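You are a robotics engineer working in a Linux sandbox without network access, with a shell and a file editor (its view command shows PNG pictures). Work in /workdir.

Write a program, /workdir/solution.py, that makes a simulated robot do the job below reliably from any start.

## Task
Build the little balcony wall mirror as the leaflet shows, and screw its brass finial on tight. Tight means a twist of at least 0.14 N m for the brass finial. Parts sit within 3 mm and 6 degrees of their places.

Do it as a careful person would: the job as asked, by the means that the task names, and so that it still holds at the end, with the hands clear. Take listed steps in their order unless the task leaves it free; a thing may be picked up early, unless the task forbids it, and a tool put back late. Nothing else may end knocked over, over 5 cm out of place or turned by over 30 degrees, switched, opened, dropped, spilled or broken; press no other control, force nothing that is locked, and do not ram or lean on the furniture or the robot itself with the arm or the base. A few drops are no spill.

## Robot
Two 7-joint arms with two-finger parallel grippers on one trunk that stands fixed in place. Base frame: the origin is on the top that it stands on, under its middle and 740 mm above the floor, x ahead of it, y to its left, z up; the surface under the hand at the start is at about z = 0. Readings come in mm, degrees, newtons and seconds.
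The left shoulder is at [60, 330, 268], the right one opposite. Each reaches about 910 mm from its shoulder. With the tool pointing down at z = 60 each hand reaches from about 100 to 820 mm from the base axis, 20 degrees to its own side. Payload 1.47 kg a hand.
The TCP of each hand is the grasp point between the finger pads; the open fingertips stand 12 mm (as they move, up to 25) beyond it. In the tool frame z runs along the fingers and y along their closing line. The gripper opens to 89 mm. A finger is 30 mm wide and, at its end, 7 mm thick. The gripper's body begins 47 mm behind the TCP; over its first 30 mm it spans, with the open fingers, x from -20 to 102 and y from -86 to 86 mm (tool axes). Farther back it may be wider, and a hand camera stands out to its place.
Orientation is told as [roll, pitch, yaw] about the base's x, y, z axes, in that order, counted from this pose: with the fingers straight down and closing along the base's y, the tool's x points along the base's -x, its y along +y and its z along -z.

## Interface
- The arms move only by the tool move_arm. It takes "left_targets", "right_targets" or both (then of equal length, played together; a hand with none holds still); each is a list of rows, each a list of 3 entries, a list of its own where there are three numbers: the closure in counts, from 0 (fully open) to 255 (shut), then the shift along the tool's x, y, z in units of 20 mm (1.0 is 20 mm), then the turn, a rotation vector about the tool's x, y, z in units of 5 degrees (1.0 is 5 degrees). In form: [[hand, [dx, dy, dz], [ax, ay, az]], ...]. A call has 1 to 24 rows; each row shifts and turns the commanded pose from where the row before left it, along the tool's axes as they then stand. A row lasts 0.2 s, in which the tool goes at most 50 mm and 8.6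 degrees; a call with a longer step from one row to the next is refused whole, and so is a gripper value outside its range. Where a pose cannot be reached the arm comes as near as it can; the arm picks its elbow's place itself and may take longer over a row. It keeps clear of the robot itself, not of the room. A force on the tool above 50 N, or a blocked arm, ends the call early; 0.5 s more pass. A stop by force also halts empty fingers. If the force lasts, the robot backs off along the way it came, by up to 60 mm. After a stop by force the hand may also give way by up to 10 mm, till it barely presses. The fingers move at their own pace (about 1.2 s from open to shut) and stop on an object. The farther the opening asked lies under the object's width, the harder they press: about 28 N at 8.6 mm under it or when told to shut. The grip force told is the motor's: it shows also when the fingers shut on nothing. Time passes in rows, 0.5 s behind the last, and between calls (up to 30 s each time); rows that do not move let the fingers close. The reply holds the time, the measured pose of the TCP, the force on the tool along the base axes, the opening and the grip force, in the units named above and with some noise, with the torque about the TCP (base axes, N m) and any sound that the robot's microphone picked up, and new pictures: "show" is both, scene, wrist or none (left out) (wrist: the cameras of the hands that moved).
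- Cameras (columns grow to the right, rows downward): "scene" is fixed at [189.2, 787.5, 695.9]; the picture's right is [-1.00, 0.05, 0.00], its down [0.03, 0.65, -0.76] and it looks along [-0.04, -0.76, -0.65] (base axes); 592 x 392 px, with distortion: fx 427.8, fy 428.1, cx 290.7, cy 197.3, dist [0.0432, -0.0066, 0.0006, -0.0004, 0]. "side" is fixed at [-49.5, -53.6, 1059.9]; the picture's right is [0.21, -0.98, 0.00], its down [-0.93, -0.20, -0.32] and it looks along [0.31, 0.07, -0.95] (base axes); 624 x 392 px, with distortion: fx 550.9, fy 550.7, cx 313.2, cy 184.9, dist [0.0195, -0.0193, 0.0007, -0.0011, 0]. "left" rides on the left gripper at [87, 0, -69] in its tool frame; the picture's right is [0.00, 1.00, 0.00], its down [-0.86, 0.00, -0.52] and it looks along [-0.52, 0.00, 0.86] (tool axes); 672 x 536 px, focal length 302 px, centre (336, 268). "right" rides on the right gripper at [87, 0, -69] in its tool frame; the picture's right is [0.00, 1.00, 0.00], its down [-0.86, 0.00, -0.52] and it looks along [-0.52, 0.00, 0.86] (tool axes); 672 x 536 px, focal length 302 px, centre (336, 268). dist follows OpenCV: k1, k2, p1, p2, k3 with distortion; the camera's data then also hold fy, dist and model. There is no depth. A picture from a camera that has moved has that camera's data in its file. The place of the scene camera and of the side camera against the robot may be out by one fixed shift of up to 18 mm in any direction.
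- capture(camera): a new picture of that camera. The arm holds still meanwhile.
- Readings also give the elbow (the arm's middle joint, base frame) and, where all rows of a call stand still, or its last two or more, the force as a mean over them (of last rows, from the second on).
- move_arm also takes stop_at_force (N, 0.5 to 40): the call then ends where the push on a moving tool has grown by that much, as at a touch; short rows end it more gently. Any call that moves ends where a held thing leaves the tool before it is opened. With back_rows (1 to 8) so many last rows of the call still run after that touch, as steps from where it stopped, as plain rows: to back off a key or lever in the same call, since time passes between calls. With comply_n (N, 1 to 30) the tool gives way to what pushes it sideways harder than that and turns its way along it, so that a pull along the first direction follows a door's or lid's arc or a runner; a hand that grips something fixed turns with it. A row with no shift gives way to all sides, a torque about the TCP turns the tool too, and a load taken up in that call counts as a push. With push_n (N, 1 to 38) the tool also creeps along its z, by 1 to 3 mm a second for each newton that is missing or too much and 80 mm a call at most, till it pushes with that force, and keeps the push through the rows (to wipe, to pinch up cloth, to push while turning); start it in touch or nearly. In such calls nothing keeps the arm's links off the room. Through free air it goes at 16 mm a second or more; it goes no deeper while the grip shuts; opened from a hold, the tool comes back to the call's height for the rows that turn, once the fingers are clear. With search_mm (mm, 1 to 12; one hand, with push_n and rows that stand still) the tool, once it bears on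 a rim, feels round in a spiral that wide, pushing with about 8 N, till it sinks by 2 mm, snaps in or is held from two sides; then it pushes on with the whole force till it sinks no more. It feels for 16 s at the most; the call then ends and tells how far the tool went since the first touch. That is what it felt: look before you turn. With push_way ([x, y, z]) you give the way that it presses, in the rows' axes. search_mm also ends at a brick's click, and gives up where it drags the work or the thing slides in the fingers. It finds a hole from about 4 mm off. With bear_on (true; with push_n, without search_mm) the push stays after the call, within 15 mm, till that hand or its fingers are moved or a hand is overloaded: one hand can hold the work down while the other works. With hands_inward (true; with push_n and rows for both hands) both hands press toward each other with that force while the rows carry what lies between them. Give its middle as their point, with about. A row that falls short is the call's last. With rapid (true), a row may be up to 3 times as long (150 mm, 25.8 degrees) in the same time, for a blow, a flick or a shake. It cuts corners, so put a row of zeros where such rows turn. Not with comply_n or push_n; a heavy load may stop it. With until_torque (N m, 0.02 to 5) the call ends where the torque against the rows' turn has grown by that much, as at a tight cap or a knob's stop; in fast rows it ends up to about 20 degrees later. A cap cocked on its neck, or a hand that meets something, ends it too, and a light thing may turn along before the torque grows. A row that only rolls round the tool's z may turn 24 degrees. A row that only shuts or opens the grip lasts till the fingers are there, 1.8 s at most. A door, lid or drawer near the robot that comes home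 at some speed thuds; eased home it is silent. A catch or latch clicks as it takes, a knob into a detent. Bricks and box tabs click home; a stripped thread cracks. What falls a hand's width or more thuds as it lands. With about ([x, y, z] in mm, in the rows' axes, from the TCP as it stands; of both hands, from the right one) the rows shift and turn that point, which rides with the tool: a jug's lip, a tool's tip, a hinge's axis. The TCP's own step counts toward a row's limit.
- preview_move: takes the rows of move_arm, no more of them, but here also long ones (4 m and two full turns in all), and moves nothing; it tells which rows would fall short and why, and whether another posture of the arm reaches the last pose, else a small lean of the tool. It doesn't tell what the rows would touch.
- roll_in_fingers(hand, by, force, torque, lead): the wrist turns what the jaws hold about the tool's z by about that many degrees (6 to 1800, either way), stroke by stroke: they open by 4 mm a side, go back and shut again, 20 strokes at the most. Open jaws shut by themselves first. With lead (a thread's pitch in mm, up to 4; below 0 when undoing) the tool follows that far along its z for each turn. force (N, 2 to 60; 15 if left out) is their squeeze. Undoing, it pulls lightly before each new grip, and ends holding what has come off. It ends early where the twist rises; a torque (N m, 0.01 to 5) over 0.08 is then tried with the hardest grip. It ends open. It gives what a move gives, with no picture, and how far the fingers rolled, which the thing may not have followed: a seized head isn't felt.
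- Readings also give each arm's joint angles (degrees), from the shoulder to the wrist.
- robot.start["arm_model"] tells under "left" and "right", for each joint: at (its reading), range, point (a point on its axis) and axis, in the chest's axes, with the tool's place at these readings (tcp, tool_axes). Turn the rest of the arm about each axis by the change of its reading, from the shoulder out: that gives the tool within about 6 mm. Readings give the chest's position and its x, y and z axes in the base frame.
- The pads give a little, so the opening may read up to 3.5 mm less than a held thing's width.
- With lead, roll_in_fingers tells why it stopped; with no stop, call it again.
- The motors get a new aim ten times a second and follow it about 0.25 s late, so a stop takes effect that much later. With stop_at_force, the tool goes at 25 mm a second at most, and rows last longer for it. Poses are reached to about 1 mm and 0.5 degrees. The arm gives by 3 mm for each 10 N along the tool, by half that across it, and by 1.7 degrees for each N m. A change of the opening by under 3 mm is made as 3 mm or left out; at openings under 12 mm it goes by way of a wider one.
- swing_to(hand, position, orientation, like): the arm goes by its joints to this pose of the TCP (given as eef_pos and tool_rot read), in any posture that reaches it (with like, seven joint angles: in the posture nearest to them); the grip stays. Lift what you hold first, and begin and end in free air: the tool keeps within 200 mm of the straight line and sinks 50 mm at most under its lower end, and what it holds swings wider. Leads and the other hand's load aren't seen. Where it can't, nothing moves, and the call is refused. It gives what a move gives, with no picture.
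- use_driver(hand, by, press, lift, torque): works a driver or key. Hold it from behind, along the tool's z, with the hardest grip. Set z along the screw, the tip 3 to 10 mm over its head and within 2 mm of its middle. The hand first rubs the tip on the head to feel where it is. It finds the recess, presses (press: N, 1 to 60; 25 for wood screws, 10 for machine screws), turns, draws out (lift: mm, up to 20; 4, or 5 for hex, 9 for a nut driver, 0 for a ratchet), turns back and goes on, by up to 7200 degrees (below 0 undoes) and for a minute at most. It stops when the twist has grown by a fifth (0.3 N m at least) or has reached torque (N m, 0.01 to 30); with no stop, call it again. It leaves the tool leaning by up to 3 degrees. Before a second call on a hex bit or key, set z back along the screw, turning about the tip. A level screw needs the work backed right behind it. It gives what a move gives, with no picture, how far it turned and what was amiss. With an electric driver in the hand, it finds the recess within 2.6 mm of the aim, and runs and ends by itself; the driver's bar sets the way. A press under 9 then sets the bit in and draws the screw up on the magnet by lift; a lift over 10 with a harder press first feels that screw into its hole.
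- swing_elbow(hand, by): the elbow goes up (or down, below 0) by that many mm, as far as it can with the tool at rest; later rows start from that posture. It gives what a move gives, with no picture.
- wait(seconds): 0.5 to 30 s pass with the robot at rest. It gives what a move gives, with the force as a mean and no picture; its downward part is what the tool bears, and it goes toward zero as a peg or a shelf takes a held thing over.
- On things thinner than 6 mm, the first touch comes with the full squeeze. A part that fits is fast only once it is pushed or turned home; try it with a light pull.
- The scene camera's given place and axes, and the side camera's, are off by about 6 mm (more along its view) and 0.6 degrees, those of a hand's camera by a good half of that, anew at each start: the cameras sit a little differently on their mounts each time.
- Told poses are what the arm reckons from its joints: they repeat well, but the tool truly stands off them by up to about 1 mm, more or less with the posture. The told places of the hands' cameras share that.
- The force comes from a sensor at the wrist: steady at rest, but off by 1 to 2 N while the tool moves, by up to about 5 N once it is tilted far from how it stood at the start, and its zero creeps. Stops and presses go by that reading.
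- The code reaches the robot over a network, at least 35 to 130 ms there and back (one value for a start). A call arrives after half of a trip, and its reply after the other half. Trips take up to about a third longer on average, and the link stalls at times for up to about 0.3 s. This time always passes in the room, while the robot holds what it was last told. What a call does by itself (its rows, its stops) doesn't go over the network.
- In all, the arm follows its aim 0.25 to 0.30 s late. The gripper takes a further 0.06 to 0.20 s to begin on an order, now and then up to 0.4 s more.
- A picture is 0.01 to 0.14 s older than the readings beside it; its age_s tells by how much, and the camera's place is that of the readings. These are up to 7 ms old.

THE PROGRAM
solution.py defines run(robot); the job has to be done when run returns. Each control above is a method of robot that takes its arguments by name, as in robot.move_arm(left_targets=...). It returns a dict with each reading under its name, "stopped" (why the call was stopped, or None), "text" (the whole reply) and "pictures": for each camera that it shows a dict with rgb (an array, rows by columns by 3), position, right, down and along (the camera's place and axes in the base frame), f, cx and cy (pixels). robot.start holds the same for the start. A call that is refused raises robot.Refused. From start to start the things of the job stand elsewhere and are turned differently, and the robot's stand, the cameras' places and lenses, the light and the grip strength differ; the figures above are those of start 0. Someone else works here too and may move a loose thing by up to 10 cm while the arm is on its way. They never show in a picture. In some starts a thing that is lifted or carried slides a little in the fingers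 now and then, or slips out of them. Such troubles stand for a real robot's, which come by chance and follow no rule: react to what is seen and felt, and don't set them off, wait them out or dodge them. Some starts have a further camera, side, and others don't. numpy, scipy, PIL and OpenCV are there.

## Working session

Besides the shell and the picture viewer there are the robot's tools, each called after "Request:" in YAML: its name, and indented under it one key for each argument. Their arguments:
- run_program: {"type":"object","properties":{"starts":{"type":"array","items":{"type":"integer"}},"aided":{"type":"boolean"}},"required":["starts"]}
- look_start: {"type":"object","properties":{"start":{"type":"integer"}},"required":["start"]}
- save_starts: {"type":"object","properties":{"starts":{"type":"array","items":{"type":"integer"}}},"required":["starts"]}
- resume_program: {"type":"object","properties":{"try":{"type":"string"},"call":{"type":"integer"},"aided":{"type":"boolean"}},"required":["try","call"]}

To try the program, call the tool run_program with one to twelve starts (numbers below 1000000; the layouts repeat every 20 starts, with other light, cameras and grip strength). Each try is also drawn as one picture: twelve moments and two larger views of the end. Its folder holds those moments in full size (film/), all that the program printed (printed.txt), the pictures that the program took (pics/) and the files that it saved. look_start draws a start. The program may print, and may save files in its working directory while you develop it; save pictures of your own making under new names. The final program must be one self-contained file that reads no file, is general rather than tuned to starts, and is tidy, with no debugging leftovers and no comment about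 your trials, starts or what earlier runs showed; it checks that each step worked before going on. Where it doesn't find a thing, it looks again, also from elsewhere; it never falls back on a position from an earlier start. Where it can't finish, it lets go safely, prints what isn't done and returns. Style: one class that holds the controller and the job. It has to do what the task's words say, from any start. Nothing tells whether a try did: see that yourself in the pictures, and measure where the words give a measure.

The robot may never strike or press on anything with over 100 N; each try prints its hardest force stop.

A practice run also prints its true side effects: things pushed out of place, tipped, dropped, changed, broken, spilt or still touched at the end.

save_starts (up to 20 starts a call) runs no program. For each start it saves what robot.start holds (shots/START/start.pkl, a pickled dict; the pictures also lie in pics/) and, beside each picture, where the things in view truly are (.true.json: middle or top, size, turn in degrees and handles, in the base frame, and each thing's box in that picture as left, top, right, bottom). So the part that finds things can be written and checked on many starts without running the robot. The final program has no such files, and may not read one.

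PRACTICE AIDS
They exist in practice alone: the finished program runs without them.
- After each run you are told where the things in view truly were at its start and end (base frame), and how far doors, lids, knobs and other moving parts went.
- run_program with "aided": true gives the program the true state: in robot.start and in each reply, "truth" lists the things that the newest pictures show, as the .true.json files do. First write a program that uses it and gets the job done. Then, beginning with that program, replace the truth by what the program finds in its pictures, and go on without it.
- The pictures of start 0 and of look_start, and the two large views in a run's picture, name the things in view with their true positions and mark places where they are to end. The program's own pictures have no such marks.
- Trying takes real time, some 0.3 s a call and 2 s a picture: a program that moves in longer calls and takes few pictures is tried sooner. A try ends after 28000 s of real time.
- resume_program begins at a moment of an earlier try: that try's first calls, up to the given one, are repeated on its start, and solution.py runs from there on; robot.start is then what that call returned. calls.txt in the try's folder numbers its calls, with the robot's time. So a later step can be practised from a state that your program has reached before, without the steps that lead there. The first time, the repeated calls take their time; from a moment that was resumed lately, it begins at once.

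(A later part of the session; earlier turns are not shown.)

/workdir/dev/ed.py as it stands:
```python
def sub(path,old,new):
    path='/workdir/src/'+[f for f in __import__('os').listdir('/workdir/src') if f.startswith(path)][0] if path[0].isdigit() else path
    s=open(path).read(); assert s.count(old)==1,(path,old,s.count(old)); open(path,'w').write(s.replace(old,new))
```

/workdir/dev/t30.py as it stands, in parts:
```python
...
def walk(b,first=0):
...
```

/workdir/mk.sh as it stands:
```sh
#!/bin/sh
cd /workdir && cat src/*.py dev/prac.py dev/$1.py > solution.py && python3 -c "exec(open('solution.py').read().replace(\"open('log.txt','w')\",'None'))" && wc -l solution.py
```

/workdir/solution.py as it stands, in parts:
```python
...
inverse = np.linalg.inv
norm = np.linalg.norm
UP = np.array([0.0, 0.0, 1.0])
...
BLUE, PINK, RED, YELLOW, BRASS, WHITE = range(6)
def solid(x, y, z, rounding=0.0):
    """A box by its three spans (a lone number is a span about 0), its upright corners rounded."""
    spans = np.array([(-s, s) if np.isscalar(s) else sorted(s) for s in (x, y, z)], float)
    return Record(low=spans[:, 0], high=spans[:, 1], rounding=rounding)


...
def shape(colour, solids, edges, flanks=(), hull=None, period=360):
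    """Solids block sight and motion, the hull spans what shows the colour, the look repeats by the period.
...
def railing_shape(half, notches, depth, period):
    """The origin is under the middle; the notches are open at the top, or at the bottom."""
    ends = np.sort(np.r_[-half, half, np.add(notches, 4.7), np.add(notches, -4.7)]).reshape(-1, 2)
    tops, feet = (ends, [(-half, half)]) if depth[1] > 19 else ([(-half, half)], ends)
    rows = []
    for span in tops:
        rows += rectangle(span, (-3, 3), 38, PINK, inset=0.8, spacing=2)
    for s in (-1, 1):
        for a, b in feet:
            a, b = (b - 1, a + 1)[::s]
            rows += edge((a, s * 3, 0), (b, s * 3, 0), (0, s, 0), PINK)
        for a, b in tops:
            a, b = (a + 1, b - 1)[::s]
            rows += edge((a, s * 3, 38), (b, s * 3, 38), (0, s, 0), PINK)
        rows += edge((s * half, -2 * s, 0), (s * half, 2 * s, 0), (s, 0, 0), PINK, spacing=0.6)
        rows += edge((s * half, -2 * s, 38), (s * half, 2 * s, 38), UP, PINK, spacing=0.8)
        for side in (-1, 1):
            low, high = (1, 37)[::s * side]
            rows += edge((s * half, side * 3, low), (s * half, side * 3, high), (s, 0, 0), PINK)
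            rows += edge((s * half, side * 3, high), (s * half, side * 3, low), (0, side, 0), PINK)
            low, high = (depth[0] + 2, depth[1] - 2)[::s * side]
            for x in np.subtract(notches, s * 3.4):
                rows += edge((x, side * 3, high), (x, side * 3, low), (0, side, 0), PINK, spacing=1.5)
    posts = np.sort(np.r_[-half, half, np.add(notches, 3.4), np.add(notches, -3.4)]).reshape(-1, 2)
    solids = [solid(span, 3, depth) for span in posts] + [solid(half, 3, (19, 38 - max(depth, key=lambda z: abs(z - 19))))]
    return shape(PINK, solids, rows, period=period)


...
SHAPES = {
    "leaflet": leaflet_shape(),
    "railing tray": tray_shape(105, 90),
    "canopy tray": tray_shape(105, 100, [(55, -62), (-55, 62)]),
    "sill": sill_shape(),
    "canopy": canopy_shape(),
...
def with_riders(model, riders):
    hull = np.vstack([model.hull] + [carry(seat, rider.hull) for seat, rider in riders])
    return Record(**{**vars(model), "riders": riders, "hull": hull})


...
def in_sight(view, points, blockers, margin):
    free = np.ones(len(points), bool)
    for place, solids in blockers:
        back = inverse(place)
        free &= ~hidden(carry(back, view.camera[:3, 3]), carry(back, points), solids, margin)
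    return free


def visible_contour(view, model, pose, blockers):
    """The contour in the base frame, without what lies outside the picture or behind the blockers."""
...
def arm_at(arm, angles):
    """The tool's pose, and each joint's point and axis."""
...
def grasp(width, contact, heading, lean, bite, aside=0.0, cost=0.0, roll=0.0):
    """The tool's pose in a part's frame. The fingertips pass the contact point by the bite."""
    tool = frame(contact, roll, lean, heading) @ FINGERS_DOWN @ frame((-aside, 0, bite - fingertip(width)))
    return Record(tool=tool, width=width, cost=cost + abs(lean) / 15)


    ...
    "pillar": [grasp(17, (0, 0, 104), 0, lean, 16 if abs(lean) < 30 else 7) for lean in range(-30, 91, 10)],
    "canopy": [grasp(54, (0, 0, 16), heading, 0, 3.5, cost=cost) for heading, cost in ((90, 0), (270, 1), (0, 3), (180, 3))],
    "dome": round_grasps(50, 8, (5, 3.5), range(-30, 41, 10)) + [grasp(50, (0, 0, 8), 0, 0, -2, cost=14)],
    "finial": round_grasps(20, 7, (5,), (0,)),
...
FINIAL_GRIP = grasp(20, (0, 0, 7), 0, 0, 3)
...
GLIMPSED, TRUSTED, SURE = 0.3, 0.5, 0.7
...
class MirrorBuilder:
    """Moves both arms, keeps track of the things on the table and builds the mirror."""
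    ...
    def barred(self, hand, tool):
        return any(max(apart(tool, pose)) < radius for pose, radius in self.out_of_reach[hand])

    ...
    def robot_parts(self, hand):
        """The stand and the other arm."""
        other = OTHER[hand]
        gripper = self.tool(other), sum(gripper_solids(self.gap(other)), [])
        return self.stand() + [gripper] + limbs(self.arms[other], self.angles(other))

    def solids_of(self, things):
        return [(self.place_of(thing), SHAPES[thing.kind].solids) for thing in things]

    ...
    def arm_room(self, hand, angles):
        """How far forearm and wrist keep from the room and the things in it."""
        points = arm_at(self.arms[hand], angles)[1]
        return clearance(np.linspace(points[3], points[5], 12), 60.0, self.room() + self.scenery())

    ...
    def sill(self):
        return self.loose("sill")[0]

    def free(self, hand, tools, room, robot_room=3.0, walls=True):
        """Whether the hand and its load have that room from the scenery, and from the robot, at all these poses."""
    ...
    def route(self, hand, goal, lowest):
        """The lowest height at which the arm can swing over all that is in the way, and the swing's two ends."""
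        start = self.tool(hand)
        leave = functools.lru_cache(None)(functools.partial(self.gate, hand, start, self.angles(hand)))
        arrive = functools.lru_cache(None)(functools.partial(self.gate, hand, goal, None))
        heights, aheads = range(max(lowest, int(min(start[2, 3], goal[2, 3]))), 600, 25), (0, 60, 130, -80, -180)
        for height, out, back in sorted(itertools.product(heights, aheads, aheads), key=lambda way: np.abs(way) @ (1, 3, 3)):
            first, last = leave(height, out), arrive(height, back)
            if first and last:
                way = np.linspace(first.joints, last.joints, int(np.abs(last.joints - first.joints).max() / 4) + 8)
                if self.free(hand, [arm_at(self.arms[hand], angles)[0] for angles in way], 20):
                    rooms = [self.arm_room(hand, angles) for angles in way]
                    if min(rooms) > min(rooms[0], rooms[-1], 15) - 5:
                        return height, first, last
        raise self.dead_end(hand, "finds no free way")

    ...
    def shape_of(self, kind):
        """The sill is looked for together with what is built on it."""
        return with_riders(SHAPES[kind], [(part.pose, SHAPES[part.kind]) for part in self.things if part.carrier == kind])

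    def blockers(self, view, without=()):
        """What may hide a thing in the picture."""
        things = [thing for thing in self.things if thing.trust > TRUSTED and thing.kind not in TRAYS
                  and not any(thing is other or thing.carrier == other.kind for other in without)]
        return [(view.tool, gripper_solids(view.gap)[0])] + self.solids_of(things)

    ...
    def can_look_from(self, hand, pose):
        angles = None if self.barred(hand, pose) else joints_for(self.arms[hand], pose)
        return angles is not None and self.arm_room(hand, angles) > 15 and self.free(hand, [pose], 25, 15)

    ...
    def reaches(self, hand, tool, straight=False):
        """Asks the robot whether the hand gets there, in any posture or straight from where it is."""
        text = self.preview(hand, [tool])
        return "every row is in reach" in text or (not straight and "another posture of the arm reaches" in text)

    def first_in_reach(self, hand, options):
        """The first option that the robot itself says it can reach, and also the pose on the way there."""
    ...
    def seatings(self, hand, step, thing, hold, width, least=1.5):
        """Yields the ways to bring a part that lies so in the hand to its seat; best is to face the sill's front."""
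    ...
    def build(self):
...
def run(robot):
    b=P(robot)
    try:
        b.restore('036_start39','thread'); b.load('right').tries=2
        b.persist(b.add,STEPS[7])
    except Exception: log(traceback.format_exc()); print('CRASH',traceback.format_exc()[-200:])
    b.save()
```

```bash
cd /workdir; cat src/50*.py src/60*.py
```

```text
    # ------------------------------------------------------------ looking

    def snap(self, hand):
        picture = self.call("capture", camera=hand)["pictures"][hand]
        if self.mounts[hand] is None:
            camera = pose_of(picture["position"], [picture[name] for name in ("right", "down", "along")])
            self.mounts[hand] = inverse(self.tool(hand)) @ camera
        if len(self.casts[hand]) < 7:
            self.casts[hand].append(colour_gains(picture["rgb"]))
        image = np.float32(picture["rgb"] * np.median(self.casts[hand], axis=0))
        return Record(image=cv2.GaussianBlur(image, (0, 0), 0.6), camera=self.tool(hand) @ self.mounts[hand],
                      focal=picture["f"], centre=np.array([picture["cx"], picture["cy"]]),
                      hand=hand, tool=self.tool(hand), gap=self.gap(hand))

    def shape_of(self, kind):
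        """The sill is looked for together with what is built on it."""
        return with_riders(SHAPES[kind], [(part.pose, SHAPES[part.kind]) for part in self.things if part.carrier == kind])

    def blockers(self, view, without=()):
        """What may hide a thing in the picture."""
        things = [thing for thing in self.things if thing.trust > TRUSTED and thing.kind not in TRAYS
                  and not any(thing is other or thing.carrier == other.kind for other in without)]
        return [(view.tool, gripper_solids(view.gap)[0])] + self.solids_of(things)

    def floor_at(self, point):
        trays = [thing for thing in self.things if thing.kind in TRAYS]
        inside = any(distance(carry(inverse(tray.pose), [(*point[:2], 2)]), SHAPES[tray.kind].solids[0])[0] < 0
                     for tray in trays)
        return 5.0 if inside else 0.0

    def settled(self, kind, pose):
        """The nearest pose in which the thing rests on the table or on a tray."""
        pose, posture = max(itertools.product([pose @ turn for turn in likenesses(kind)], POSTURES[kind]),
                            key=lambda pair: round(pair[0][2, :3] @ pair[1][2, :3], 5))
        rest = frame(yaw=bearing((pose @ inverse(posture))[:3, 0])) @ posture
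        middle = carry(pose, SHAPES[kind].middle)
        floor = self.floor_at(middle) if kind in GRASPS else 0.0
        return shifted(rest, np.r_[(middle - carry(rest, SHAPES[kind].middle))[:2], floor])

    def refit(self, view, kind, pose, blockers):
        guess = self.settled(kind, pose)
        middle = frame(carry(guess, SHAPES[kind].middle))
        return fit(view, self.shape_of(kind), guess, middle, (4, 4, 1, 0.3, 0.3, 4), blockers)

    def track(self, view, thing):
        """Fits a resting thing where it was last seen. Tells whether the picture shows it there."""
        model, blockers = SHAPES[thing.kind], self.blockers(view, [thing])
        result = self.refit(view, thing.kind, thing.pose, blockers)
        close = detail(view, thing.kind, thing.pose) > CLOSE.get(thing.kind, 0) and result.seen > 0.6
        if result.seen < (0.15 if thing.kind == "sill" else 0.5) or not (close or result.match > thing.trust - 0.2):
            return False
        if thing.kind in ("short railing", "canopy") and result.match > TRUSTED:
            middle = frame(carry(result.pose, model.middle))
            rival = self.refit(view, thing.kind, middle @ frame(yaw=180) @ inverse(middle) @ result.pose, blockers)
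            thing.lead += (result.match - rival.match) * (detail(view, thing.kind, thing.pose) / 40) ** 2
            if thing.lead < 0:
                result, thing.lead = rival, -thing.lead
        if thing.kind in self.upset and thing.trust > TRUSTED and result.match > GLIMPSED and norm(result.change[:3]) < 2:
            result.match = max(result.match, TRUSTED + 0.01)
        thing.trust = result.match if close else max(thing.trust, result.match)
        if result.match > TRUSTED:
            thing.pose, thing.close = result.pose, close
        return result.match > TRUSTED

    def spot(self, view, family):
        """All things of this family that the picture seems to show."""
        earlier = sum(FAMILIES[:FAMILIES.index(family)], ())
        known = [thing for thing in self.things if thing.trust > TRUSTED and thing.kind not in TRAYS
                 and (thing.carrier in SIDES or (thing.carrier or thing.kind) in earlier)]
        masks = [(view.tool, gripper_solids(view.gap)[0])] + self.solids_of(known)
        covered = silhouette(view, masks + (self.robot_parts(view.hand) if "pillar" in earlier else []))
        blockers, found = self.blockers(view, sum(map(self.loose, family), [])), []
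        for kind in family:
            postures = POSTURES[kind] if kind in self.upset else POSTURES[kind][:1]
            for sighting in sightings(view, kind, self.shape_of(kind), postures, covered, blockers):
                result = self.refit(view, kind, sighting.pose, blockers)
                enough = 0.75 if kind in TRAYS else max(TRUSTED, FOUND - sighting.score)
                if result.seen > enough and result.match > enough and detail(view, kind, result.pose) > 14:
                    found.append(Record(kind=kind, pose=result.pose, carrier=None, trust=result.match, lead=0.0,
                                        close=detail(view, kind, result.pose) > CLOSE.get(kind, 0)))
        return found

    def backing(self, thing):
        """How well earlier pictures bear out the posture of a thing that may lie in several ways."""
        if thing.kind not in self.upset or thing.trust < TRUSTED:
            return 0.0
        model, total = SHAPES[thing.kind], 0.0
        for view in self.memory:
            result = fit(view, model, thing.pose, frame(carry(thing.pose, model.middle)), (1, 1, 0.5, 0.3, 0.3, 2),
                         self.blockers(view, self.loose(thing.kind)), (3, 2, 2))
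            total += result.match * result.seen * min(1, detail(view, thing.kind, thing.pose) / 40) ** 2
        return total

    def review(self, view, families=FAMILIES):
        """Brings the loose things up to date with the picture, and adds those that are missing."""
        for family in families:
            loose = sum(map(self.loose, family), [])
            wanted = {kind: 1 + (kind in PAIRS) - sum(thing.kind == kind for thing in self.things if thing.carrier)
                      for kind in family}
            upset = [self.track(view, thing) and thing.close and thing.kind in self.upset for thing in loose]
            if len(loose) < sum(wanted.values()) or any(upset) or any(thing.trust < SURE for thing in loose):
                candidates = loose + self.spot(view, family)
                for thing in candidates:
                    thing.merit = thing.trust + self.backing(thing)
                rest = [thing for thing in self.things if thing.kind not in family or thing.carrier]
                self.things = rest + list(best_company(candidates, wanted))
        self.memory = [view] + [other for other in self.memory if max(apart(view.camera, other.camera)) > 10][:5]

    def can_look_from(self, hand, pose):
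        angles = None if self.barred(hand, pose) else joints_for(self.arms[hand], pose)
        return angles is not None and self.arm_room(hand, angles) > 15 and self.free(hand, [pose], 25, 15)

    def look_from(self, hand, pose, families=FAMILIES):
        self.park(OTHER[hand])
        self.travel(hand, pose)
        view = self.snap(hand)
        self.review(view, families)
        return view

    def inspect(self, hand, thing, reach=250):
        """Looks at the thing from near by, with whichever hand can. Yields a picture from each side in turn."""
        for turn, lean, side in itertools.product((0, 45, -45, 90, -90, 180), (-25, 0, 25), (hand, OTHER[hand])):
            middle = carry(self.place_of(thing), SHAPES[thing.kind].middle)
            pose = viewpoint(middle, reach, 180 + turn, lean)
            view = Record(camera=pose @ self.mounts[side])
            others = [other for other in self.things if other is not thing and not other.carrier == thing.carrier == "sill"]
            if (not self.load(side) and self.can_look_from(side, pose)
                    and in_sight(view, middle[None] + 10 * UP, self.solids_of(others) + self.robot_parts(side), 3.0)[0]):
                self.park(OTHER[side])
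                if self.reaches(side, pose):
                    yield self.look_from(side, pose)

    def locate(self, hand, kind):
        """The surest loose thing of this kind; while there is none, both hands go round their lookouts."""
        for side, number in [(side, n) for side in (hand, OTHER[hand]) for n in range(len(LOOKOUTS))] + [(None, 0)]:
            trusted = [thing for thing in self.loose(kind) if thing.trust > TRUSTED]
            if trusted:
                return max(trusted, key=lambda thing: thing.trust)
            if number == 3:
                self.upset.add(kind)
            if side and not self.barred(side, lookout(side, number)):
                self.look_from(side, lookout(side, number))
        raise RuntimeError(f"the {kind} is nowhere to be seen")

    def survey(self, hand):
        """Finds how the hand's camera truly sits, from pictures of the sill taken all round, and what they show."""
        model, centre = self.shape_of("sill"), frame((0, 0, 50))
        views = [self.look_from(hand, lookout(hand, number), FAMILIES[:2])
                 for number in ((0, 1, 2) if hand == "right" else (1,))]
        if hand == "right":
            self.table_end = min(map(table_end, views))
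        self.locate(hand, "leaflet")
        self.locate(hand, "sill")
        way = bearing(self.sill.pose[:3, 3] - self.arms[hand].points[0])
        shots = []
        for turn, reach, lean in ((50, 330, 20), (115, 370, 0), (180, 310, 25), (245, 370, 0), (310, 330, 20)):
            pose = viewpoint(carry(self.sill.pose, centre[:3, 3]), reach, way - SIDES[hand] * turn, lean)
            if not self.can_look_from(hand, pose):
                continue
            view = self.look_from(hand, pose, FAMILIES[:2])
            views.append(view)
            result = fit(view, model, self.sill.pose, self.sill.pose @ centre, (8, 8, 8, 2, 2, 4),
                         self.blockers(view, [self.sill]), (10, 6, 4, 3, 2, 2))
            if result.match > TRUSTED and result.seen > 0.5:
                shots.append((view.camera, inverse(view.camera) @ result.pose @ centre))
        rest = self.settled("sill", self.sill.pose) @ centre

        def misses(changes):
            back = inverse(rest @ twist(changes[6:]))
            errors = [untwist(back @ camera @ twist(changes[:6]) @ seen) / (0.5, 0.5, 1, 0.3, 0.3, 0.15)
                      for camera, seen in shots]
            return np.concatenate(errors + [changes / (3, 3, 3, 0.4, 0.4, 0.4, 99, 99, 0.3, 0.05, 0.05, 99)])

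        answer = least_squares(misses, np.zeros(12))
        if len(shots) < 3 or np.abs(answer.fun).max() > 5:
            raise RuntimeError(f"the {hand} camera's pictures of the sill disagree")
        self.mounts[hand] = self.mounts[hand] @ twist(answer.x[:6])
        self.sill.pose = rest @ twist(answer.x[6:]) @ inverse(centre)
        for view in views:
            view.camera = view.camera @ twist(answer.x[:6])
            self.review(view)

    # ------------------------------------------------------------ choosing where to take hold

    def awkwardness(self, hand, tool, gaps, obstacles, least):
        """The cost of coming straight down to this pose; infinite where the least room or the reach is lacking."""
        arm, room = self.arms[hand], 10.0
        for gap, rise in [(gap, 0) for gap in gaps] + [(max(gaps), rise) for rise in (8, 18, 35, 70, 130)]:
            points, margins = hand_cloud(gap)
            room = clearance(carry(tool, points) + UP * rise, margins, obstacles, room)
            if room < least:
                return np.inf
        angles = descent(arm, tool, 110)
        if angles is None or self.barred(hand, tool) or self.arm_room(hand, angles) < 5:
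            return np.inf
        cramp = max(0, 30 - np.abs(arm.limits.T - angles).min())
        stretch = max(0, norm((carry(tool, (0, 0, -300)) - arm.points[0])[:2]) - 500)
        return 20 / (max(room, 0) + 1) - 1.8 + cramp / 12 + stretch / 60

    def preview(self, hand, poses):
        rows = [self.row(hand, a, b) for a, b in zip([self.tool(hand)] + poses, poses)]
        return self.call("preview_move", **{hand + "_targets": rows})["text"]

    def reaches(self, hand, tool, straight=False):
        """Asks the robot whether the hand gets there, in any posture or straight from where it is."""
        text = self.preview(hand, [tool])
        return "every row is in reach" in text or (not straight and "another posture of the arm reaches" in text)

    def first_in_reach(self, hand, options):
        """The first option that the robot itself says it can reach, and also the pose on the way there."""
        for option in options:
            self.park(OTHER[hand])
            if not self.barred(hand, option.tool) and self.reaches(hand, option.tool) and self.reaches(hand, option.via):
                return option
            self.out_of_reach[hand].append((option.tool, 4))
        return None

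    def ranked(self, hand, options, gaps, obstacles, least, slack=1.5):
        """Yields those of the options, each with a tool pose and a cost, that have room, the cheapest first."""
        def rated(option):
            option.cost += self.awkwardness(hand, option.tool, gaps, obstacles, least)
            return [option] if option.cost < np.inf else []

        return cheapest_first(options, rated, slack)

    def screwing_arc(self, hand, tool, centre):
        """How far the hand has room to turn on about the upright through the centre."""
        points, margins = hand_cloud(FINIAL_GRIP.width + 20)
        obstacles = self.berth(hand) + self.stand() + self.room(25)
        most = int(min(STROKE, roll_left(self.arms[hand], tool) - 20))
        return next((angle - 20 for angle in range(0, most + 1, 20) if clearance(
            carry(spun(tool, centre, angle), points), margins, obstacles, 21) < 20), most)

    def seatings(self, hand, step, thing, hold, width, least=1.5):
        """Yields the ways to bring a part that lies so in the hand to its seat; best is to face the sill's front."""
        seat, options, (points, margins) = self.sill.pose @ step.seat, [], hand_cloud(width)
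        above = carry(shifted(seat, UP * (step.entry + 70)), SHAPES[step.kind].points)
        for turn in likenesses(step.kind) if clearance(above, LOAD_BERTH, self.berth(hand)) > least + 3 else ():
            tool = seat @ turn @ inverse(hold)
            facing = np.cos(np.radians(heading_of(tool) - bearing(self.sill.pose[:3, 1])))
            blind = step.kind in PAIRS + RAILINGS and facing < -0.5
            tipped = tool @ wedge(step.kind, hold)[0]
            arc = self.screwing_arc(hand, tool, seat[:3, 3]) if step.kind == "finial" else STROKE
            if arc >= 60 and clearance(carry(tipped, points), margins, self.berth(hand) + self.stand(), 5) > least:
                options.append(Record(tool=tool, via=tipped, seat=step.seat @ turn, arc=arc,
                                      cost=1 - facing + 3 * blind + (STROKE - arc) / 20))
        return self.ranked(hand, options, (width, width + 10), self.obstacles(hand, thing), least)

    def free_spots(self, hand, thing):
        """The places on the table or in a tray that are most open and easiest to reach, each with a cost."""
        spots = np.array([(x, y, self.floor_at((x, y))) for x in range(160, 561, 20)
                          for y in range(self.table_end + 220, 561, 20)])
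        floors = [SHAPES[kind].solids[0] for kind in TRAYS]
        boxes = [(inverse(pose), box) for pose, solids in self.scenery(thing) + self.stand() for box in solids
                 if not any(box is floor for floor in floors)]
        low, high = (np.min([distance(carry(back, spots + UP * z), box) for back, box in boxes], axis=0).clip(0, 140)
                     for z in (6, 110))
        stretch = np.abs(norm((spots - self.arms[hand].points[0])[:, :2], axis=1) - 350)
        haul = norm(spots - self.place_of(thing)[:3, 3], axis=1) + np.abs(spots[:, 1])
        costs = (280 - low - high) / 40 + stretch / 50 + haul / 300 + 99 * ((low < 50) | (high < 75))
        chosen = []
        for i in np.argsort(costs):
            if len(chosen) < 6 and costs[i] < 99 and all(norm(spots[i] - spot) > 70 for _, spot in chosen):
                chosen.append((costs[i], spots[i]))
        return chosen

    def landings(self, hand, thing, spots, dearest, hold, width):
        """Yields the ways to put down a part that lies so in the hand: upright, else lying, else to topple."""
        model, options = SHAPES[thing.kind], []
        upright = np.degrees(np.arctan2(hold[0, 2], -hold[2, 2]))
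        for lean in {np.clip(upright, -STEEPEST, STEEPEST), upright - np.copysign(90, upright), 0.0}:
            tool = tool_pose((0, 0, 0), 0, lean)
            tilt, foot = tilt_of(tool @ hold), carry(tool @ hold, model.points)[:, 2].min()
            lowest = min((carry(tool, points)[:, 2] - margins).min()
                         for points, margins in map(hand_cloud, (width, width + 10)))
            fall = max(0, foot - lowest + 0.6)
            tool = shifted(tool, np.r_[-carry(tool @ hold, model.middle)[:2], fall - foot])
            price = 10 * fall + (tilt / 15 if tilt < STANDS[thing.kind] else LYING if abs(tilt - 90) < 3 else TOPPLING)
            if abs(lean) <= STEEPEST and price < dearest:
                options += [Record(tool=frame(spot, yaw=heading) @ tool, via=frame(spot + UP * 80, yaw=heading) @ tool,
                                   cost=cost + price) for cost, spot in spots for heading in range(0, 360, 30)]
        return self.ranked(hand, options, (width, width + 10), self.obstacles(hand, thing), 0.5, np.inf)

    def plans(self, hand, step, thing, dearest=None):
        """Yields the ways to take the thing and seat it, or else to put it down at less than the dearest price."""
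        obstacles, own = self.obstacles(hand, thing), self.solids_of([thing])
        sequel = (functools.partial(self.seatings, hand, step, thing) if dearest is None else
                  functools.partial(self.landings, hand, thing, self.free_spots(hand, thing), dearest))

        def worked_out(choice):
            gap = choice.width + 16
            tools = [thing.pose @ turn @ choice.tool for turn in likenesses(thing.kind)]
            options = [Record(tool=tool, cost=choice.cost + tilt_of(tool @ FINGERS_DOWN) / 30)
                       for tool in tools if abs(tool[2, 1]) < 0.1 and tool[2, 2] < -0.4]
            if not options or clearance(carry(options[0].tool, hand_cloud(gap)[0]), 0.0, own) < 3:
                return []
            options = best_of(self.ranked(hand, options, (choice.width, gap), obstacles, 0.7), 6)
            sequels = best_of(sequel(inverse(choice.tool), choice.width), 3) if options else []
            return [Record(hand=hand, tool=option.tool, via=shifted(option.tool, UP * 110), grasp=choice,
                           sequels=sequels, cost=option.cost + sequels[0].cost) for option in options if sequels]

        return cheapest_first((GRASPS if dearest is None else SPARE_GRASPS)[thing.kind], worked_out, 4.0)

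    def leads_on(self, hand, step, pose):
        """Whether a part put down in this pose can be taken again to be seated, or from lying to be stood up."""
        thing = Record(kind=step.kind, pose=self.settled(step.kind, pose), carrier=None)
        prices = (None,) if tilt_of(thing.pose) < 45 else (None, LYING)
        return any(next(self.plans(side, step, thing, price), None) for side in (hand, OTHER[hand]) for price in prices)

    def plan_grasp(self, hand, step, thing, dearest):
        return next((plan for plan in self.plans(hand, step, thing, dearest)
                     if self.first_in_reach(hand, plan.sequels) and self.first_in_reach(hand, [plan])), None)

    def choose(self, step, thing):
        """The plan for taking the thing, and whether its grasp serves to seat it. The nearer hand is asked first."""
        for dearest, good in ((None, 8), (TOPPLING, 16)):
            plans = []
            for hand in sorted(SIDES, key=lambda hand: -SIDES[hand] * thing.pose[1, 3]):
                if not any(plan.cost < good for plan in plans):
                    plans += filter(None, [self.plan_grasp(hand, step, thing, dearest)])
            if plans:
                return best_of(plans)[0], dearest is None
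        self.out_of_reach = {hand: [] for hand in SIDES}
        raise RuntimeError(f"there is no way to take the {step.kind}")
```

```bash
cd /workdir; cat src/65*.py src/70*.py src/80*.py
```

```text
    # ------------------------------------------------------------ picking up

    def find_again(self, hand, kind, plan):
        """Looks once more; gives the thing and the tool's pose for it, or None if the plan no longer holds."""
        view = self.snap(hand)
        self.review(view)
        options = [(thing, thing.pose @ turn @ plan.grasp.tool) for thing in self.loose(kind)
                   if self.track(view, thing) for turn in likenesses(kind)]
        for thing, tool in sorted(options, key=lambda option: sum(apart(option[1], plan.tool)))[:1]:
            gaps = (plan.grasp.width, plan.grasp.width + 16)
            cost = self.awkwardness(hand, tool, gaps, self.obstacles(hand, thing), 0.0)
            if max(apart(tool, plan.tool)) < 10 and cost < np.inf:
                if not self.reaches(hand, tool, True):
                    raise self.dead_end(hand, f"cannot come down to the {kind}")
                return thing, tool
        return None

    def pick(self, hand, kind, plan, tries):
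        """Comes down in stages, looking at each, and lifts the thing if it is where planned."""
        self.park(OTHER[hand])
        self.set_gap(hand, plan.grasp.width + 16)
        self.travel(hand, plan.tool, UP * 110)
        found = self.find_again(hand, kind, plan)
        if found:
            thing, plan.tool = found
            top = carry(thing.pose, SHAPES[kind].points)[:, 2].max()
            lowest = carry(plan.tool, hand_cloud(plan.grasp.width + 16)[0])[:, 2].min()
            self.move(hand, shifted(plan.tool, UP * (top - lowest + 12)))
            found = self.find_again(hand, kind, plan)
        if found:
            found[0].tries = tries
            self.grip(hand, *found, plan.grasp.width)

    def grip(self, hand, thing, tool, width):
        self.move(hand, shifted(tool, UP * (self.tool(hand)[2, 3] - tool[2, 3] - 4)))
        self.move(hand, tool, 4.0, stop_at_force=6)
        self.set_gap(hand, 0)
        if not width - 4 < self.gap(hand) < width + 2:
            self.set_gap(hand, width + 16)
            raise RuntimeError(f"the fingers missed the {thing.kind}")
        thing.carrier, thing.hand, thing.width = hand, hand, width
        thing.pose = thing.taken = inverse(self.tool(hand)) @ thing.pose
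        self.move(hand, shifted(tool, UP * 15), 4.0)
        self.move(hand, shifted(tool, UP * 60))
        self.check_hold(self.snap(hand))

    def check_hold(self, view):
        """Finds how the part lies between the fingers: as it was taken, unless it has plainly slid or swung."""
        thing = self.load(view.hand)
        if view.gap < thing.width - 4:
            raise RuntimeError(f"the {thing.kind} has slipped out")
        pads = frame((0, 0, fingertip(view.gap) - 8))
        blockers = [(view.tool, gripper_solids(view.gap + 7)[0])] + self.blockers(view, [thing])[1:]

        def attempt(slide, swing, spread=(0.8, 0.7, 4, 0.4, 5, 0.4)):
            guess = view.tool @ pads @ frame((0, 0, slide), pitch=swing) @ inverse(pads) @ thing.taken
            return fit(view, SHAPES[thing.kind], guess, view.tool @ pads, spread, blockers)

        kept, slid = attempt(0, 0, (0.4, 0.7, 0.3, 0.4, 0.5, 0.4)), attempt(0, 0)
        if kept.seen < 0.4:
            return
        if max(kept.match, slid.match) < 0.4:
            others = [attempt(slide, swing) for slide in (0, 8) for swing in range(-90, 91, 10)]
            slid = max([slid] + others, key=lambda result: result.hits)
        if max(kept.match, slid.match) < GLIMPSED:
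            raise RuntimeError(f"the {thing.kind} lies in the fingers in no known way")
        if slid.match > kept.match + 0.1 and slid.hits > kept.hits:
            kept, thing.taken = slid, inverse(view.tool) @ slid.pose
        thing.pose = inverse(view.tool) @ kept.pose

    def fetch(self, step):
        """Takes the step's part and tells in which hand. With one hold it gets two tries at its seat, or none."""
        for _ in range(10):
            for hand in filter(self.load, SIDES):
                self.load(hand).tries -= 1
                if self.load(hand).tries >= 0:
                    return hand
                self.set_aside(hand)
            thing = self.locate(step.hand, step.kind)
            if step.kind in self.upset and not thing.close:
                next(self.inspect(step.hand, thing), None)
                thing = self.locate(step.hand, step.kind)
            plan, direct = self.choose(step, thing)
            self.pick(plan.hand, step.kind, plan, 2 if direct else 0)
        raise RuntimeError(f"the {step.kind} is not where it seems to be")

    # ------------------------------------------------------------ putting down

    def press_down(self, hand, goal, force=4):
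        """Sinks gently to the goal. Tells how far above it the hand has stopped."""
        self.play(hand, self.rows(hand, goal, 1.5, 1.0), stop_at_force=force)
        return self.tool(hand)[2, 3] - goal[2, 3]

    def feel_in(self, hand, goal, slack):
        """Sinks to within the slack of the goal if it can, and tells how far above it the hand has ended.

        Wherever the part meets a rim it is lifted and tried beside, as long as it lies in the fingers as it did.
        """
        thing, hold = self.load(hand), self.load(hand).pose
        first = best = short = self.press_down(hand, goal)
        middle, hops = goal, iter(HOPS)
        for count in range(len(HOPS)):
            if short < slack:
                break
            if count % 12 == 5:
                self.check_hold(self.snap(hand))
                if max(apart(hold, thing.pose)) > 2:
                    break
            if short < best - 0.6:
                best, middle, hops = short, goal, iter(HOPS)
            goal = shifted(middle, carry(frame(yaw=heading_of(middle)), next(hops)))
            self.move(hand, shifted(self.tool(hand), 2 * UP))
            self.move(hand, shifted(goal, (best + 2) * UP))
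            short = self.press_down(hand, goal, 4 if best > first - 3 else 8)
        return short

    def withdraw(self, hand, width):
        self.set_gap(hand, width + 10)
        self.move(hand, shifted(self.tool(hand), UP * 25), 8.0)
        self.move(hand, shifted(self.tool(hand), UP * 60))

    def set_aside(self, hand):
        """Puts the held part down on a free spot, if it can on one from which the work can go on."""
        thing, step = self.load(hand), STEPS[self.steps_done]
        with contextlib.suppress(RuntimeError):
            self.check_hold(self.snap(hand))
        options = self.landings(hand, thing, self.free_spots(hand, thing), np.inf, thing.pose, thing.width)
        likely = best_of(options, 24)
        useful = (option for option in likely if self.leads_on(hand, step, option.tool @ thing.pose))
        plan = self.first_in_reach(hand, itertools.chain(useful, likely, options))
        if plan is None:
            thing.tries = 1
            raise RuntimeError(f"there is no room to put the {thing.kind} down")
        self.travel(hand, plan.tool, UP * 80)
        if (not self.play(hand, self.rows(hand, shifted(plan.tool, UP * 15), 25), stop_at_force=6)
                or self.press_down(hand, shifted(plan.tool, -5 * UP)) > 15):
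            raise self.dead_end(hand, f"meets something where it would put the {thing.kind} down")
        thing.carrier, thing.pose = None, self.settled(thing.kind, self.place_of(thing))
        self.withdraw(hand, thing.width)
        self.review(self.snap(hand))

    def line_up(self, hand, step):
        """Brings the part over its seat. Gives the plan, whose seat is turned as the part is."""
        thing = self.load(hand)
        for attempt in range(5):
            self.locate(hand, "sill")
            plan = self.first_in_reach(hand, self.seatings(hand, step, thing, thing.pose, thing.width, -1.5))
            if plan is None:
                raise RuntimeError(f"the {hand} hand finds no way to the seat of the {step.kind}")
            offsets = [carry(frame(yaw=heading_of(plan.tool)), (ahead, 0, step.entry + 70)) for ahead in (80, 40, 0)]
            self.travel(hand, plan.tool, next(
                (offset for offset in offsets if step.kind == "canopy"
                 and self.free(hand, [shifted(plan.tool, offset)], 20, 15)), offsets[-1]))
            for rise in (8, 5):
                view = self.snap(hand)
                self.check_hold(view)
                in_view = visible_contour(view, self.shape_of("sill"), self.sill.pose, self.blockers(view, [self.sill]))[1]
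                if not self.track(view, self.sill) and (in_view > 0.3 or (attempt, rise) == (0, 8)):
                    self.sill.trust = 0.0
                    self.review(view, [("sill",)])
                    break
                goal = self.sill.pose @ plan.seat @ inverse(thing.pose)
                if max(apart(goal, plan.tool)) > 10:
                    break
                if not self.reaches(hand, goal @ wedge(step.kind, thing.pose)[0], True):
                    raise self.dead_end(hand, f"cannot come down to the seat of the {step.kind}")
                self.move(hand, shifted(goal, UP * (step.entry + rise)), 5.0, stop_at_force=6)
            else:
                return plan
        raise RuntimeError("the sill is not where it seems to be")

    def wedge_in(self, hand, step, goal):
        """Dips a railing's corner into the slot, slides it to the slot's end and levels it. Gives the goal from there."""
        hold, back = self.load(hand).pose, WEDGES[step.kind][1]
        tilt, end = wedge(step.kind, hold)
        along = end * (goal @ hold)[:3, 0]
        dipped = shifted(goal @ tilt, 3.5 * UP - back * along)
        self.move(hand, shifted(dipped, UP * (step.entry + 1.5)))
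        for slide in (back + 0.6, 1.2, 1.2, 1.2) if self.feel_in(hand, dipped, 1.5) < 1.5 else ():
            self.play(hand, self.rows(hand, shifted(self.tool(hand), slide * along), 1.5), stop_at_force=2.5)
            dipped = self.tool(hand)
            goal = shifted(goal, (1, 1, 0) * (dipped @ inverse(tilt) - goal)[:3, 3])
            if self.press_down(hand, shifted(goal, 2.5 * UP), 6) < 1.0 and not self.readings["stopped"]:
                return goal
            self.move(hand, dipped)
        raise RuntimeError(f"the {step.kind} does not go into its slot")

    def insert(self, hand, step):
        """Lowers the held part into its seat and lets go of it once it is seen to be there."""
        seat, thing = self.line_up(hand, step).seat, self.load(hand)
        goal = self.sill.pose @ seat @ inverse(thing.pose)
        if step.kind in WEDGES:
            goal = self.wedge_in(hand, step, goal)
        if self.feel_in(hand, shifted(goal, -5 * UP), 7.5) < 0.7:
            raise RuntimeError(f"the {step.kind} meets no seat")
        self.check_hold(self.snap(hand))
        miss = untwist(inverse(self.sill.pose @ seat) @ self.place_of(thing))
        if abs(miss[2]) > 3 or norm(miss[3:5]) > 4:
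            raise RuntimeError(f"the {step.kind} does not go into its seat")
        thing.carrier, thing.pose = "sill", seat
        self.withdraw(hand, thing.width)

    def shows_seated(self, view, thing):
        self.track(view, self.sill)
        seat = self.place_of(thing)
        middle = frame(carry(seat, SHAPES[thing.kind].middle))
        result = fit(view, SHAPES[thing.kind], seat, middle, (1, 1, 2, 1, 1, 1), self.blockers(view, [thing]))
        return result.seen > 0.4 and result.match > 0.4 and norm(result.change[:3]) < 3 and norm(result.change[3:6]) < 5

    def check_seat(self, hand, thing):
        """Makes sure of the part from where the hand is, or else from other sides."""
        views = itertools.chain([self.snap(hand)], itertools.islice(self.inspect(hand, thing), 3))
        if not any(self.shows_seated(view, thing) for view in views):
            self.lose(thing)
            raise RuntimeError(f"the {thing.kind} is not in its seat")

    # ------------------------------------------------------------ the finial

    def start_thread(self, hand, step):
        """Feels the height of the stud's top with the finial's rim, sets its hole on the stud and turns it on."""
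        plan, finial = self.line_up(hand, step), self.load(hand)
        goal = self.sill.pose @ plan.seat @ inverse(finial.pose)
        beside = goal @ frame((0, 4, 0))
        self.move(hand, shifted(beside, UP * (step.entry + 4)))
        rim = self.press_down(hand, beside)
        if abs(rim - step.entry) > 3:
            raise RuntimeError("the finial does not meet the stud")
        for pose in (beside, goal):
            self.move(hand, shifted(pose, UP * (rim + 2)))
        sunk = rim - self.feel_in(hand, goal, rim - 1.5)
        if sunk < 1.5:
            raise RuntimeError("the finial does not go onto the stud")
        arc = self.arc_in_reach(hand, finial, plan.arc)
        aside = (inverse(self.sill.pose) @ self.place_of(finial))[:2, 3]
        finial.carrier, finial.pose = "sill", shifted(step.seat, (*aside, step.entry - sunk))
        finial.twist, finial.beyond, finial.tries = 0.0, 0, 2
        self.stroke(hand, step, finial, arc)

    def arc_in_reach(self, hand, finial, most):
        """How far the robot says that the hand can turn on about the finial, with some to spare."""
        poses = [spun(self.tool(hand), self.place_of(finial)[:3, 3], angle) for angle in range(20, most + 21, 20)]
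        while len(poses) > 2:
            if "every row is in reach" in self.preview(hand, poses):
                return 20 * len(poses) - 20
            poses.pop()
        raise self.dead_end(hand, "has no room to turn the finial")

    def spin(self, hand, pivot, angle, shift=np.zeros(3), **options):
        """Turns the tool clockwise about the upright through the pivot, which is a point in its own frame."""
        count, tool = int(abs(angle) / 8) + 2, self.tool(hand)
        row = self.row(hand, tool, shifted(spun(tool, carry(tool, pivot), angle / count), shift / count))
        if not self.play(hand, [row] * count, **options):
            raise self.dead_end(hand, "is stopped as it turns")

    def stroke(self, hand, step, finial, arc):
        """Turns the finial on, then lets go and turns back. It ends early where the fingers slide down to the dome.

        So that the mirror stays where it is, the hand presses it onto the table and gives way to it sideways.
        """
        pivot, heading = carry(inverse(self.tool(hand)), self.place_of(finial)[:3, 3]), heading_of(self.tool(hand))
        lowest = (self.sill.pose @ step.seat @ FINIAL_GRIP.tool)[2, 3] - 3.3
        zero, torque, turned = self.readings[hand + "_torque"][2], 0.0, 0
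        try:
            self.set_gap(hand, 0)
            if abs(self.gap(hand) - FINIAL_GRIP.width) > 3:
                raise RuntimeError("the fingers missed the finial")
            while turned < arc - 10 and self.tool(hand)[2, 3] > lowest and not is_tight(finial):
                angle, before = 3 if max(torque, finial.twist / 2) > 0.05 else 15, torque
                give = np.multiply(self.readings[hand + "_force"], (0.08, 0.08, 0))
                self.spin(hand, pivot, angle, give, push_n=6 + 15 * finial.twist)
                torque, turned = self.readings[hand + "_torque"][2] - zero, turned + angle
                finial.beyond += angle * (finial.twist >= TIGHT)
                finial.twist = max(finial.twist, (before + torque) / 2)
        finally:
            finial.pose[2, 3] = max(step.seat[2, 3], finial.pose[2, 3] - PITCH * turned / 360)
            self.play(hand, self.rows(hand, shifted(self.tool(hand), 3 * UP), 25))
            self.set_gap(hand, FINIAL_GRIP.width + 20)
            self.spin(hand, pivot, 45 - (heading - heading_of(self.tool(hand)) + 45) % 360)

    def follow(self, hand, finial):
        """Finds the finial on its stud in front of the open fingers, and from that how the mirror has shifted."""
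        view, pose = self.snap(hand), self.place_of(finial)
        result = fit(view, SHAPES["finial"], pose, pose, (3, 3, 0.5, 0.3, 0.3, 1), self.blockers(view, [finial]))
        finial.tries = 2 if result.match > 0.4 else finial.tries - 1
        if finial.tries < 0:
            self.lose(finial)
        if finial.tries < 2:
            self.sill.trust = 0.0
            raise RuntimeError("the finial is not where it seems to be")
        self.sill.pose = shifted(self.sill.pose, (result.pose - pose)[:3, 3] * (1, 1, 0))

    def fasten(self, hand, step, finial):
        """Takes hold of the finial on its stud again and again, till it is tight."""
        self.locate(hand, "sill")
        plan = self.first_in_reach(hand, self.seatings(hand, step, finial, inverse(FINIAL_GRIP.tool), FINIAL_GRIP.width))
        if plan is None:
            raise RuntimeError(f"the {hand} hand finds no way to the finial")
        if max(apart(self.tool(hand), plan.tool)) > 20:
            self.set_gap(hand, FINIAL_GRIP.width + 20)
            self.travel(hand, plan.tool, UP * 50)
        for _ in range(4000 // plan.arc):
            self.follow(hand, finial)
            tool = self.sill.pose @ frame(finial.pose[:3, 3] - step.seat[:3, 3]) @ plan.seat @ FINIAL_GRIP.tool
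            self.move(hand, tool, 5.0, stop_at_force=15)
            self.stroke(hand, step, finial, self.arc_in_reach(hand, finial, plan.arc))
            if is_tight(finial):
                return self.withdraw(hand, FINIAL_GRIP.width + 10)
        raise RuntimeError("the finial does not get tight")

    # ------------------------------------------------------------ the whole job

    def add(self, step):
        """Does one of the leaflet's steps, or after a setback what remains of it."""
        built = [thing for thing in self.things if thing.carrier == "sill"]
        if len(built) > self.steps_done:
            thing = min(built, key=lambda thing: apart(thing.pose, step.seat)[0])
        else:
            thing = self.load(self.fetch(step))
            (self.start_thread if step.kind == "finial" else self.insert)(thing.hand, step)
        if step.kind == "finial" and not is_tight(thing):
            self.fasten(thing.hand, step, thing)
        self.check_seat(thing.hand, thing)
        self.steps_done += 1

    def lose(self, thing):
        """Forgets where the thing is, and that it was upright."""
        self.things = [other for other in self.things if other is not thing]
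        self.upset.add(thing.kind)

    def recover(self):
        """After a setback the hands rise clear; what they should not hold they let go first."""
        for hand in SIDES:
            with contextlib.suppress(RuntimeError, self.robot.Refused):
                if not self.load(hand) and self.closures[hand] == 255:
                    self.set_gap(hand, self.gap(hand) + 12)
                rise = min(80, 300 - self.tool(hand)[2, 3])
                if rise > 0:
                    self.play(hand, self.rows(hand, shifted(self.tool(hand), UP * rise), 5), stop_at_force=10)
            if self.load(hand) and self.gap(hand) < self.load(hand).width - 4:
                self.lose(self.load(hand))

    def persist(self, action, *arguments, tries=8):
        """Tries the action till it works, and tells whether it did."""
        for _ in range(tries):
            try:
                action(*arguments)
                return True
            except (RuntimeError, self.robot.Refused) as setback:
                print(f"Setback: {setback}.")
                self.recover()
        return False

    def build(self):
        if all(self.persist(self.survey, hand, tries=3) for hand in ("right", "left")):
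            all(self.persist(self.add, step) for step in STEPS)
        for hand in SIDES:
            if self.load(hand):
                self.persist(self.set_aside, hand, tries=3)
            self.persist(self.park, hand, tries=3)
        if self.steps_done < len(STEPS):
            print("Not done:", ", ".join(step.kind for step in STEPS[self.steps_done:]))
        else:
            print("The mirror is built and its finial is tight.")
```

```bash
cd /workdir; cp -r src src_037; awk 'length>120{print FILENAME":"FNR": "length}' src/*.py; python3 -m pyflakes --version 2>&1 | head -1; cat dev/ed.py; cat src/*.py > /tmp/all.py; python3 - <<'E'
import ast,re,collections
s=open('/tmp/all.py').read()
t=ast.parse(s)
names=collections.Counter(re.findall(r'[A-Za-z_][A-Za-z_0-9]*',s))
for n in ast.walk(t):
    if isinstance(n,ast.FunctionDef):
        if names[n.name]<2: print('unused def',n.name)
        body=collections.Counter(x.id for x in ast.walk(n) if isinstance(x,ast.Name) and isinstance(x.ctx,ast.Load))
        for a in n.args.args:
            if a.arg!='self' and not body[a.arg]: print('unused arg',n.name,a.arg)
        for x in ast.walk(n):
            if isinstance(x,ast.Name) and isinstance(x.ctx,ast.Store) and not body[x.id] and x.id!='_': print('unused var',n.name,x.id)
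for n in t.body:
    if isinstance(n,ast.Assign):
        for x in ast.walk(n.targets[0]):
            if isinstance(x,ast.Name) and names[x.id]<2: print('unused const',x.id)
E
```

```text
src/20_shapes.py:133: 123
src/38_plan.py:24: 125
src/40_core.py:176: 125
src/50_look.py:17: 122
src/50_look.py:58: 122
src/50_look.py:126: 124
src/50_look.py:128: 121
src/60_handle.py:31: 121
src/70_place.py:71: 123
src/70_place.py:87: 122
src/70_place.py:209: 121
python3.13: No module named pyflakes
def sub(path,old,new):
    path='/workdir/src/'+[f for f in __import__('os').listdir('/workdir/src') if f.startswith(path)][0] if path[0].isdigit() else path
    s=open(path).read(); assert s.count(old)==1,(path,old,s.count(old)); open(path,'w').write(s.replace(old,new))
unused def __init__
unused def build
```

```bash
cd /workdir; python3 - <<'E'
exec(open('dev/ed.py').read())
sub('20',"""    solids = [solid(span, 3, depth) for span in posts] + [solid(half, 3, (19, 38 - max(depth, key=lambda z: abs(z - 19))))]
    return shape(PINK, solids, rows, period=period)""",
"""    rail = solid(half, 3, (0, 19) if depth[1] > 19 else (19, 38))
    return shape(PINK, [solid(span, 3, depth) for span in posts] + [rail], rows, period=period)""")
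sub('38',"""    "canopy": [grasp(54, (0, 0, 16), heading, 0, 3.5, cost=cost) for heading, cost in ((90, 0), (270, 1), (0, 3), (180, 3))],""",
"""    "canopy": [grasp(54, (0, 0, 16), heading, 0, 3.5, cost=cost)
               for heading, cost in ((90, 0), (270, 1), (0, 3), (180, 3))],""")
sub('40',"""        for height, out, back in sorted(itertools.product(heights, aheads, aheads), key=lambda way: np.abs(way) @ (1, 3, 3)):
""","""        ways = sorted(itertools.product(heights, aheads, aheads), key=lambda way: np.abs(way) @ (1, 3, 3))
        for height, out, back in ways:
""")
sub('40',"""                way = np.linspace(first.joints, last.joints, int(np.abs(last.joints - first.joints).max() / 4) + 8)
                if self.free(hand, [arm_at(self.arms[hand], angles)[0] for angles in way], 20):
                    rooms = [self.arm_room(hand, angles) for angles in way]
""","""                sweep = np.linspace(first.joints, last.joints, int(np.abs(last.joints - first.joints).max() / 4) + 8)
                if self.free(hand, [arm_at(self.arms[hand], angles)[0] for angles in sweep], 20):
                    rooms = [self.arm_room(hand, angles) for angles in sweep]
""")
sub('50',"""        return with_riders(SHAPES[kind], [(part.pose, SHAPES[part.kind]) for part in self.things if part.carrier == kind])
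""","""        riders = [(part.pose, SHAPES[part.kind]) for part in self.things if part.carrier == kind]
        return with_riders(SHAPES[kind], riders)
""")
sub('50',"""        if thing.kind in self.upset and thing.trust > TRUSTED and result.match > GLIMPSED and norm(result.change[:3]) < 2:
""","""        unmoved = thing.trust > TRUSTED and result.match > GLIMPSED and norm(result.change[:3]) < 2
        if thing.kind in self.upset and unmoved:
""")
sub('50',"""            others = [other for other in self.things if other is not thing and not other.carrier == thing.carrier == "sill"]
            if (not self.load(side) and self.can_look_from(side, pose)
                    and in_sight(view, middle[None] + 10 * UP, self.solids_of(others) + self.robot_parts(side), 3.0)[0]):
""","""            others = self.solids_of(other for other in self.things
                                    if other is not thing and not other.carrier == thing.carrier == "sill")
            if (not self.load(side) and self.can_look_from(side, pose)
                    and in_sight(view, middle[None] + 10 * UP, others + self.robot_parts(side), 3.0)[0]):
""")
sub('60',"""            if not self.barred(hand, option.tool) and self.reaches(hand, option.tool) and self.reaches(hand, option.via):
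""","""            poses = option.tool, option.via
            if not self.barred(hand, option.tool) and all(self.reaches(hand, pose) for pose in poses):
""")
sub('70',"""                in_view = visible_contour(view, self.shape_of("sill"), self.sill.pose, self.blockers(view, [self.sill]))[1]
""","""                blockers = self.blockers(view, [self.sill])
                in_view = visible_contour(view, self.shape_of("sill"), self.sill.pose, blockers)[1]
""")
sub('70',"""Dips a railing's corner into the slot, slides it to the slot's end and levels it. Gives the goal from there.""",
"""Dips a railing's corner into the slot, slides it to the slot's end and levels it. Gives the new goal.""")
sub('70',"""        plan = self.first_in_reach(hand, self.seatings(hand, step, finial, inverse(FINIAL_GRIP.tool), FINIAL_GRIP.width))
""","""        hold = inverse(FINIAL_GRIP.tool)
        plan = self.first_in_reach(hand, self.seatings(hand, step, finial, hold, FINIAL_GRIP.width))
""")
E
awk 'length>120{print FILENAME":"FNR": "length}' src/*.py
cat > dev/final.sh <<'E'
#!/bin/sh
cd /workdir && { cat src/*.py | sed -e :a -e '/^\n*$/{$d;N;ba' -e '}'; printf '\n\ndef run(robot):\n    MirrorBuilder(robot).build()\n'; } > solution.py && python3 -c "exec(open('solution.py').read())" && wc -l solution.py
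E
chmod +x dev/final.sh
python3 - <<'E'
import numpy as np,glob
def load(d):
    g={}; exec(''.join(open(f).read() for f in sorted(glob.glob(d+'/*.py'))),g); return g
a,b=load('/workdir/src_037'),load('/workdir/src')
for k in ('short railing','long railing'):
    print(k,np.allclose(a['SHAPES'][k].points,b['SHAPES'][k].points))
E
./mk.sh run_a
```

```text
short railing True
long railing True
1913 solution.py
```

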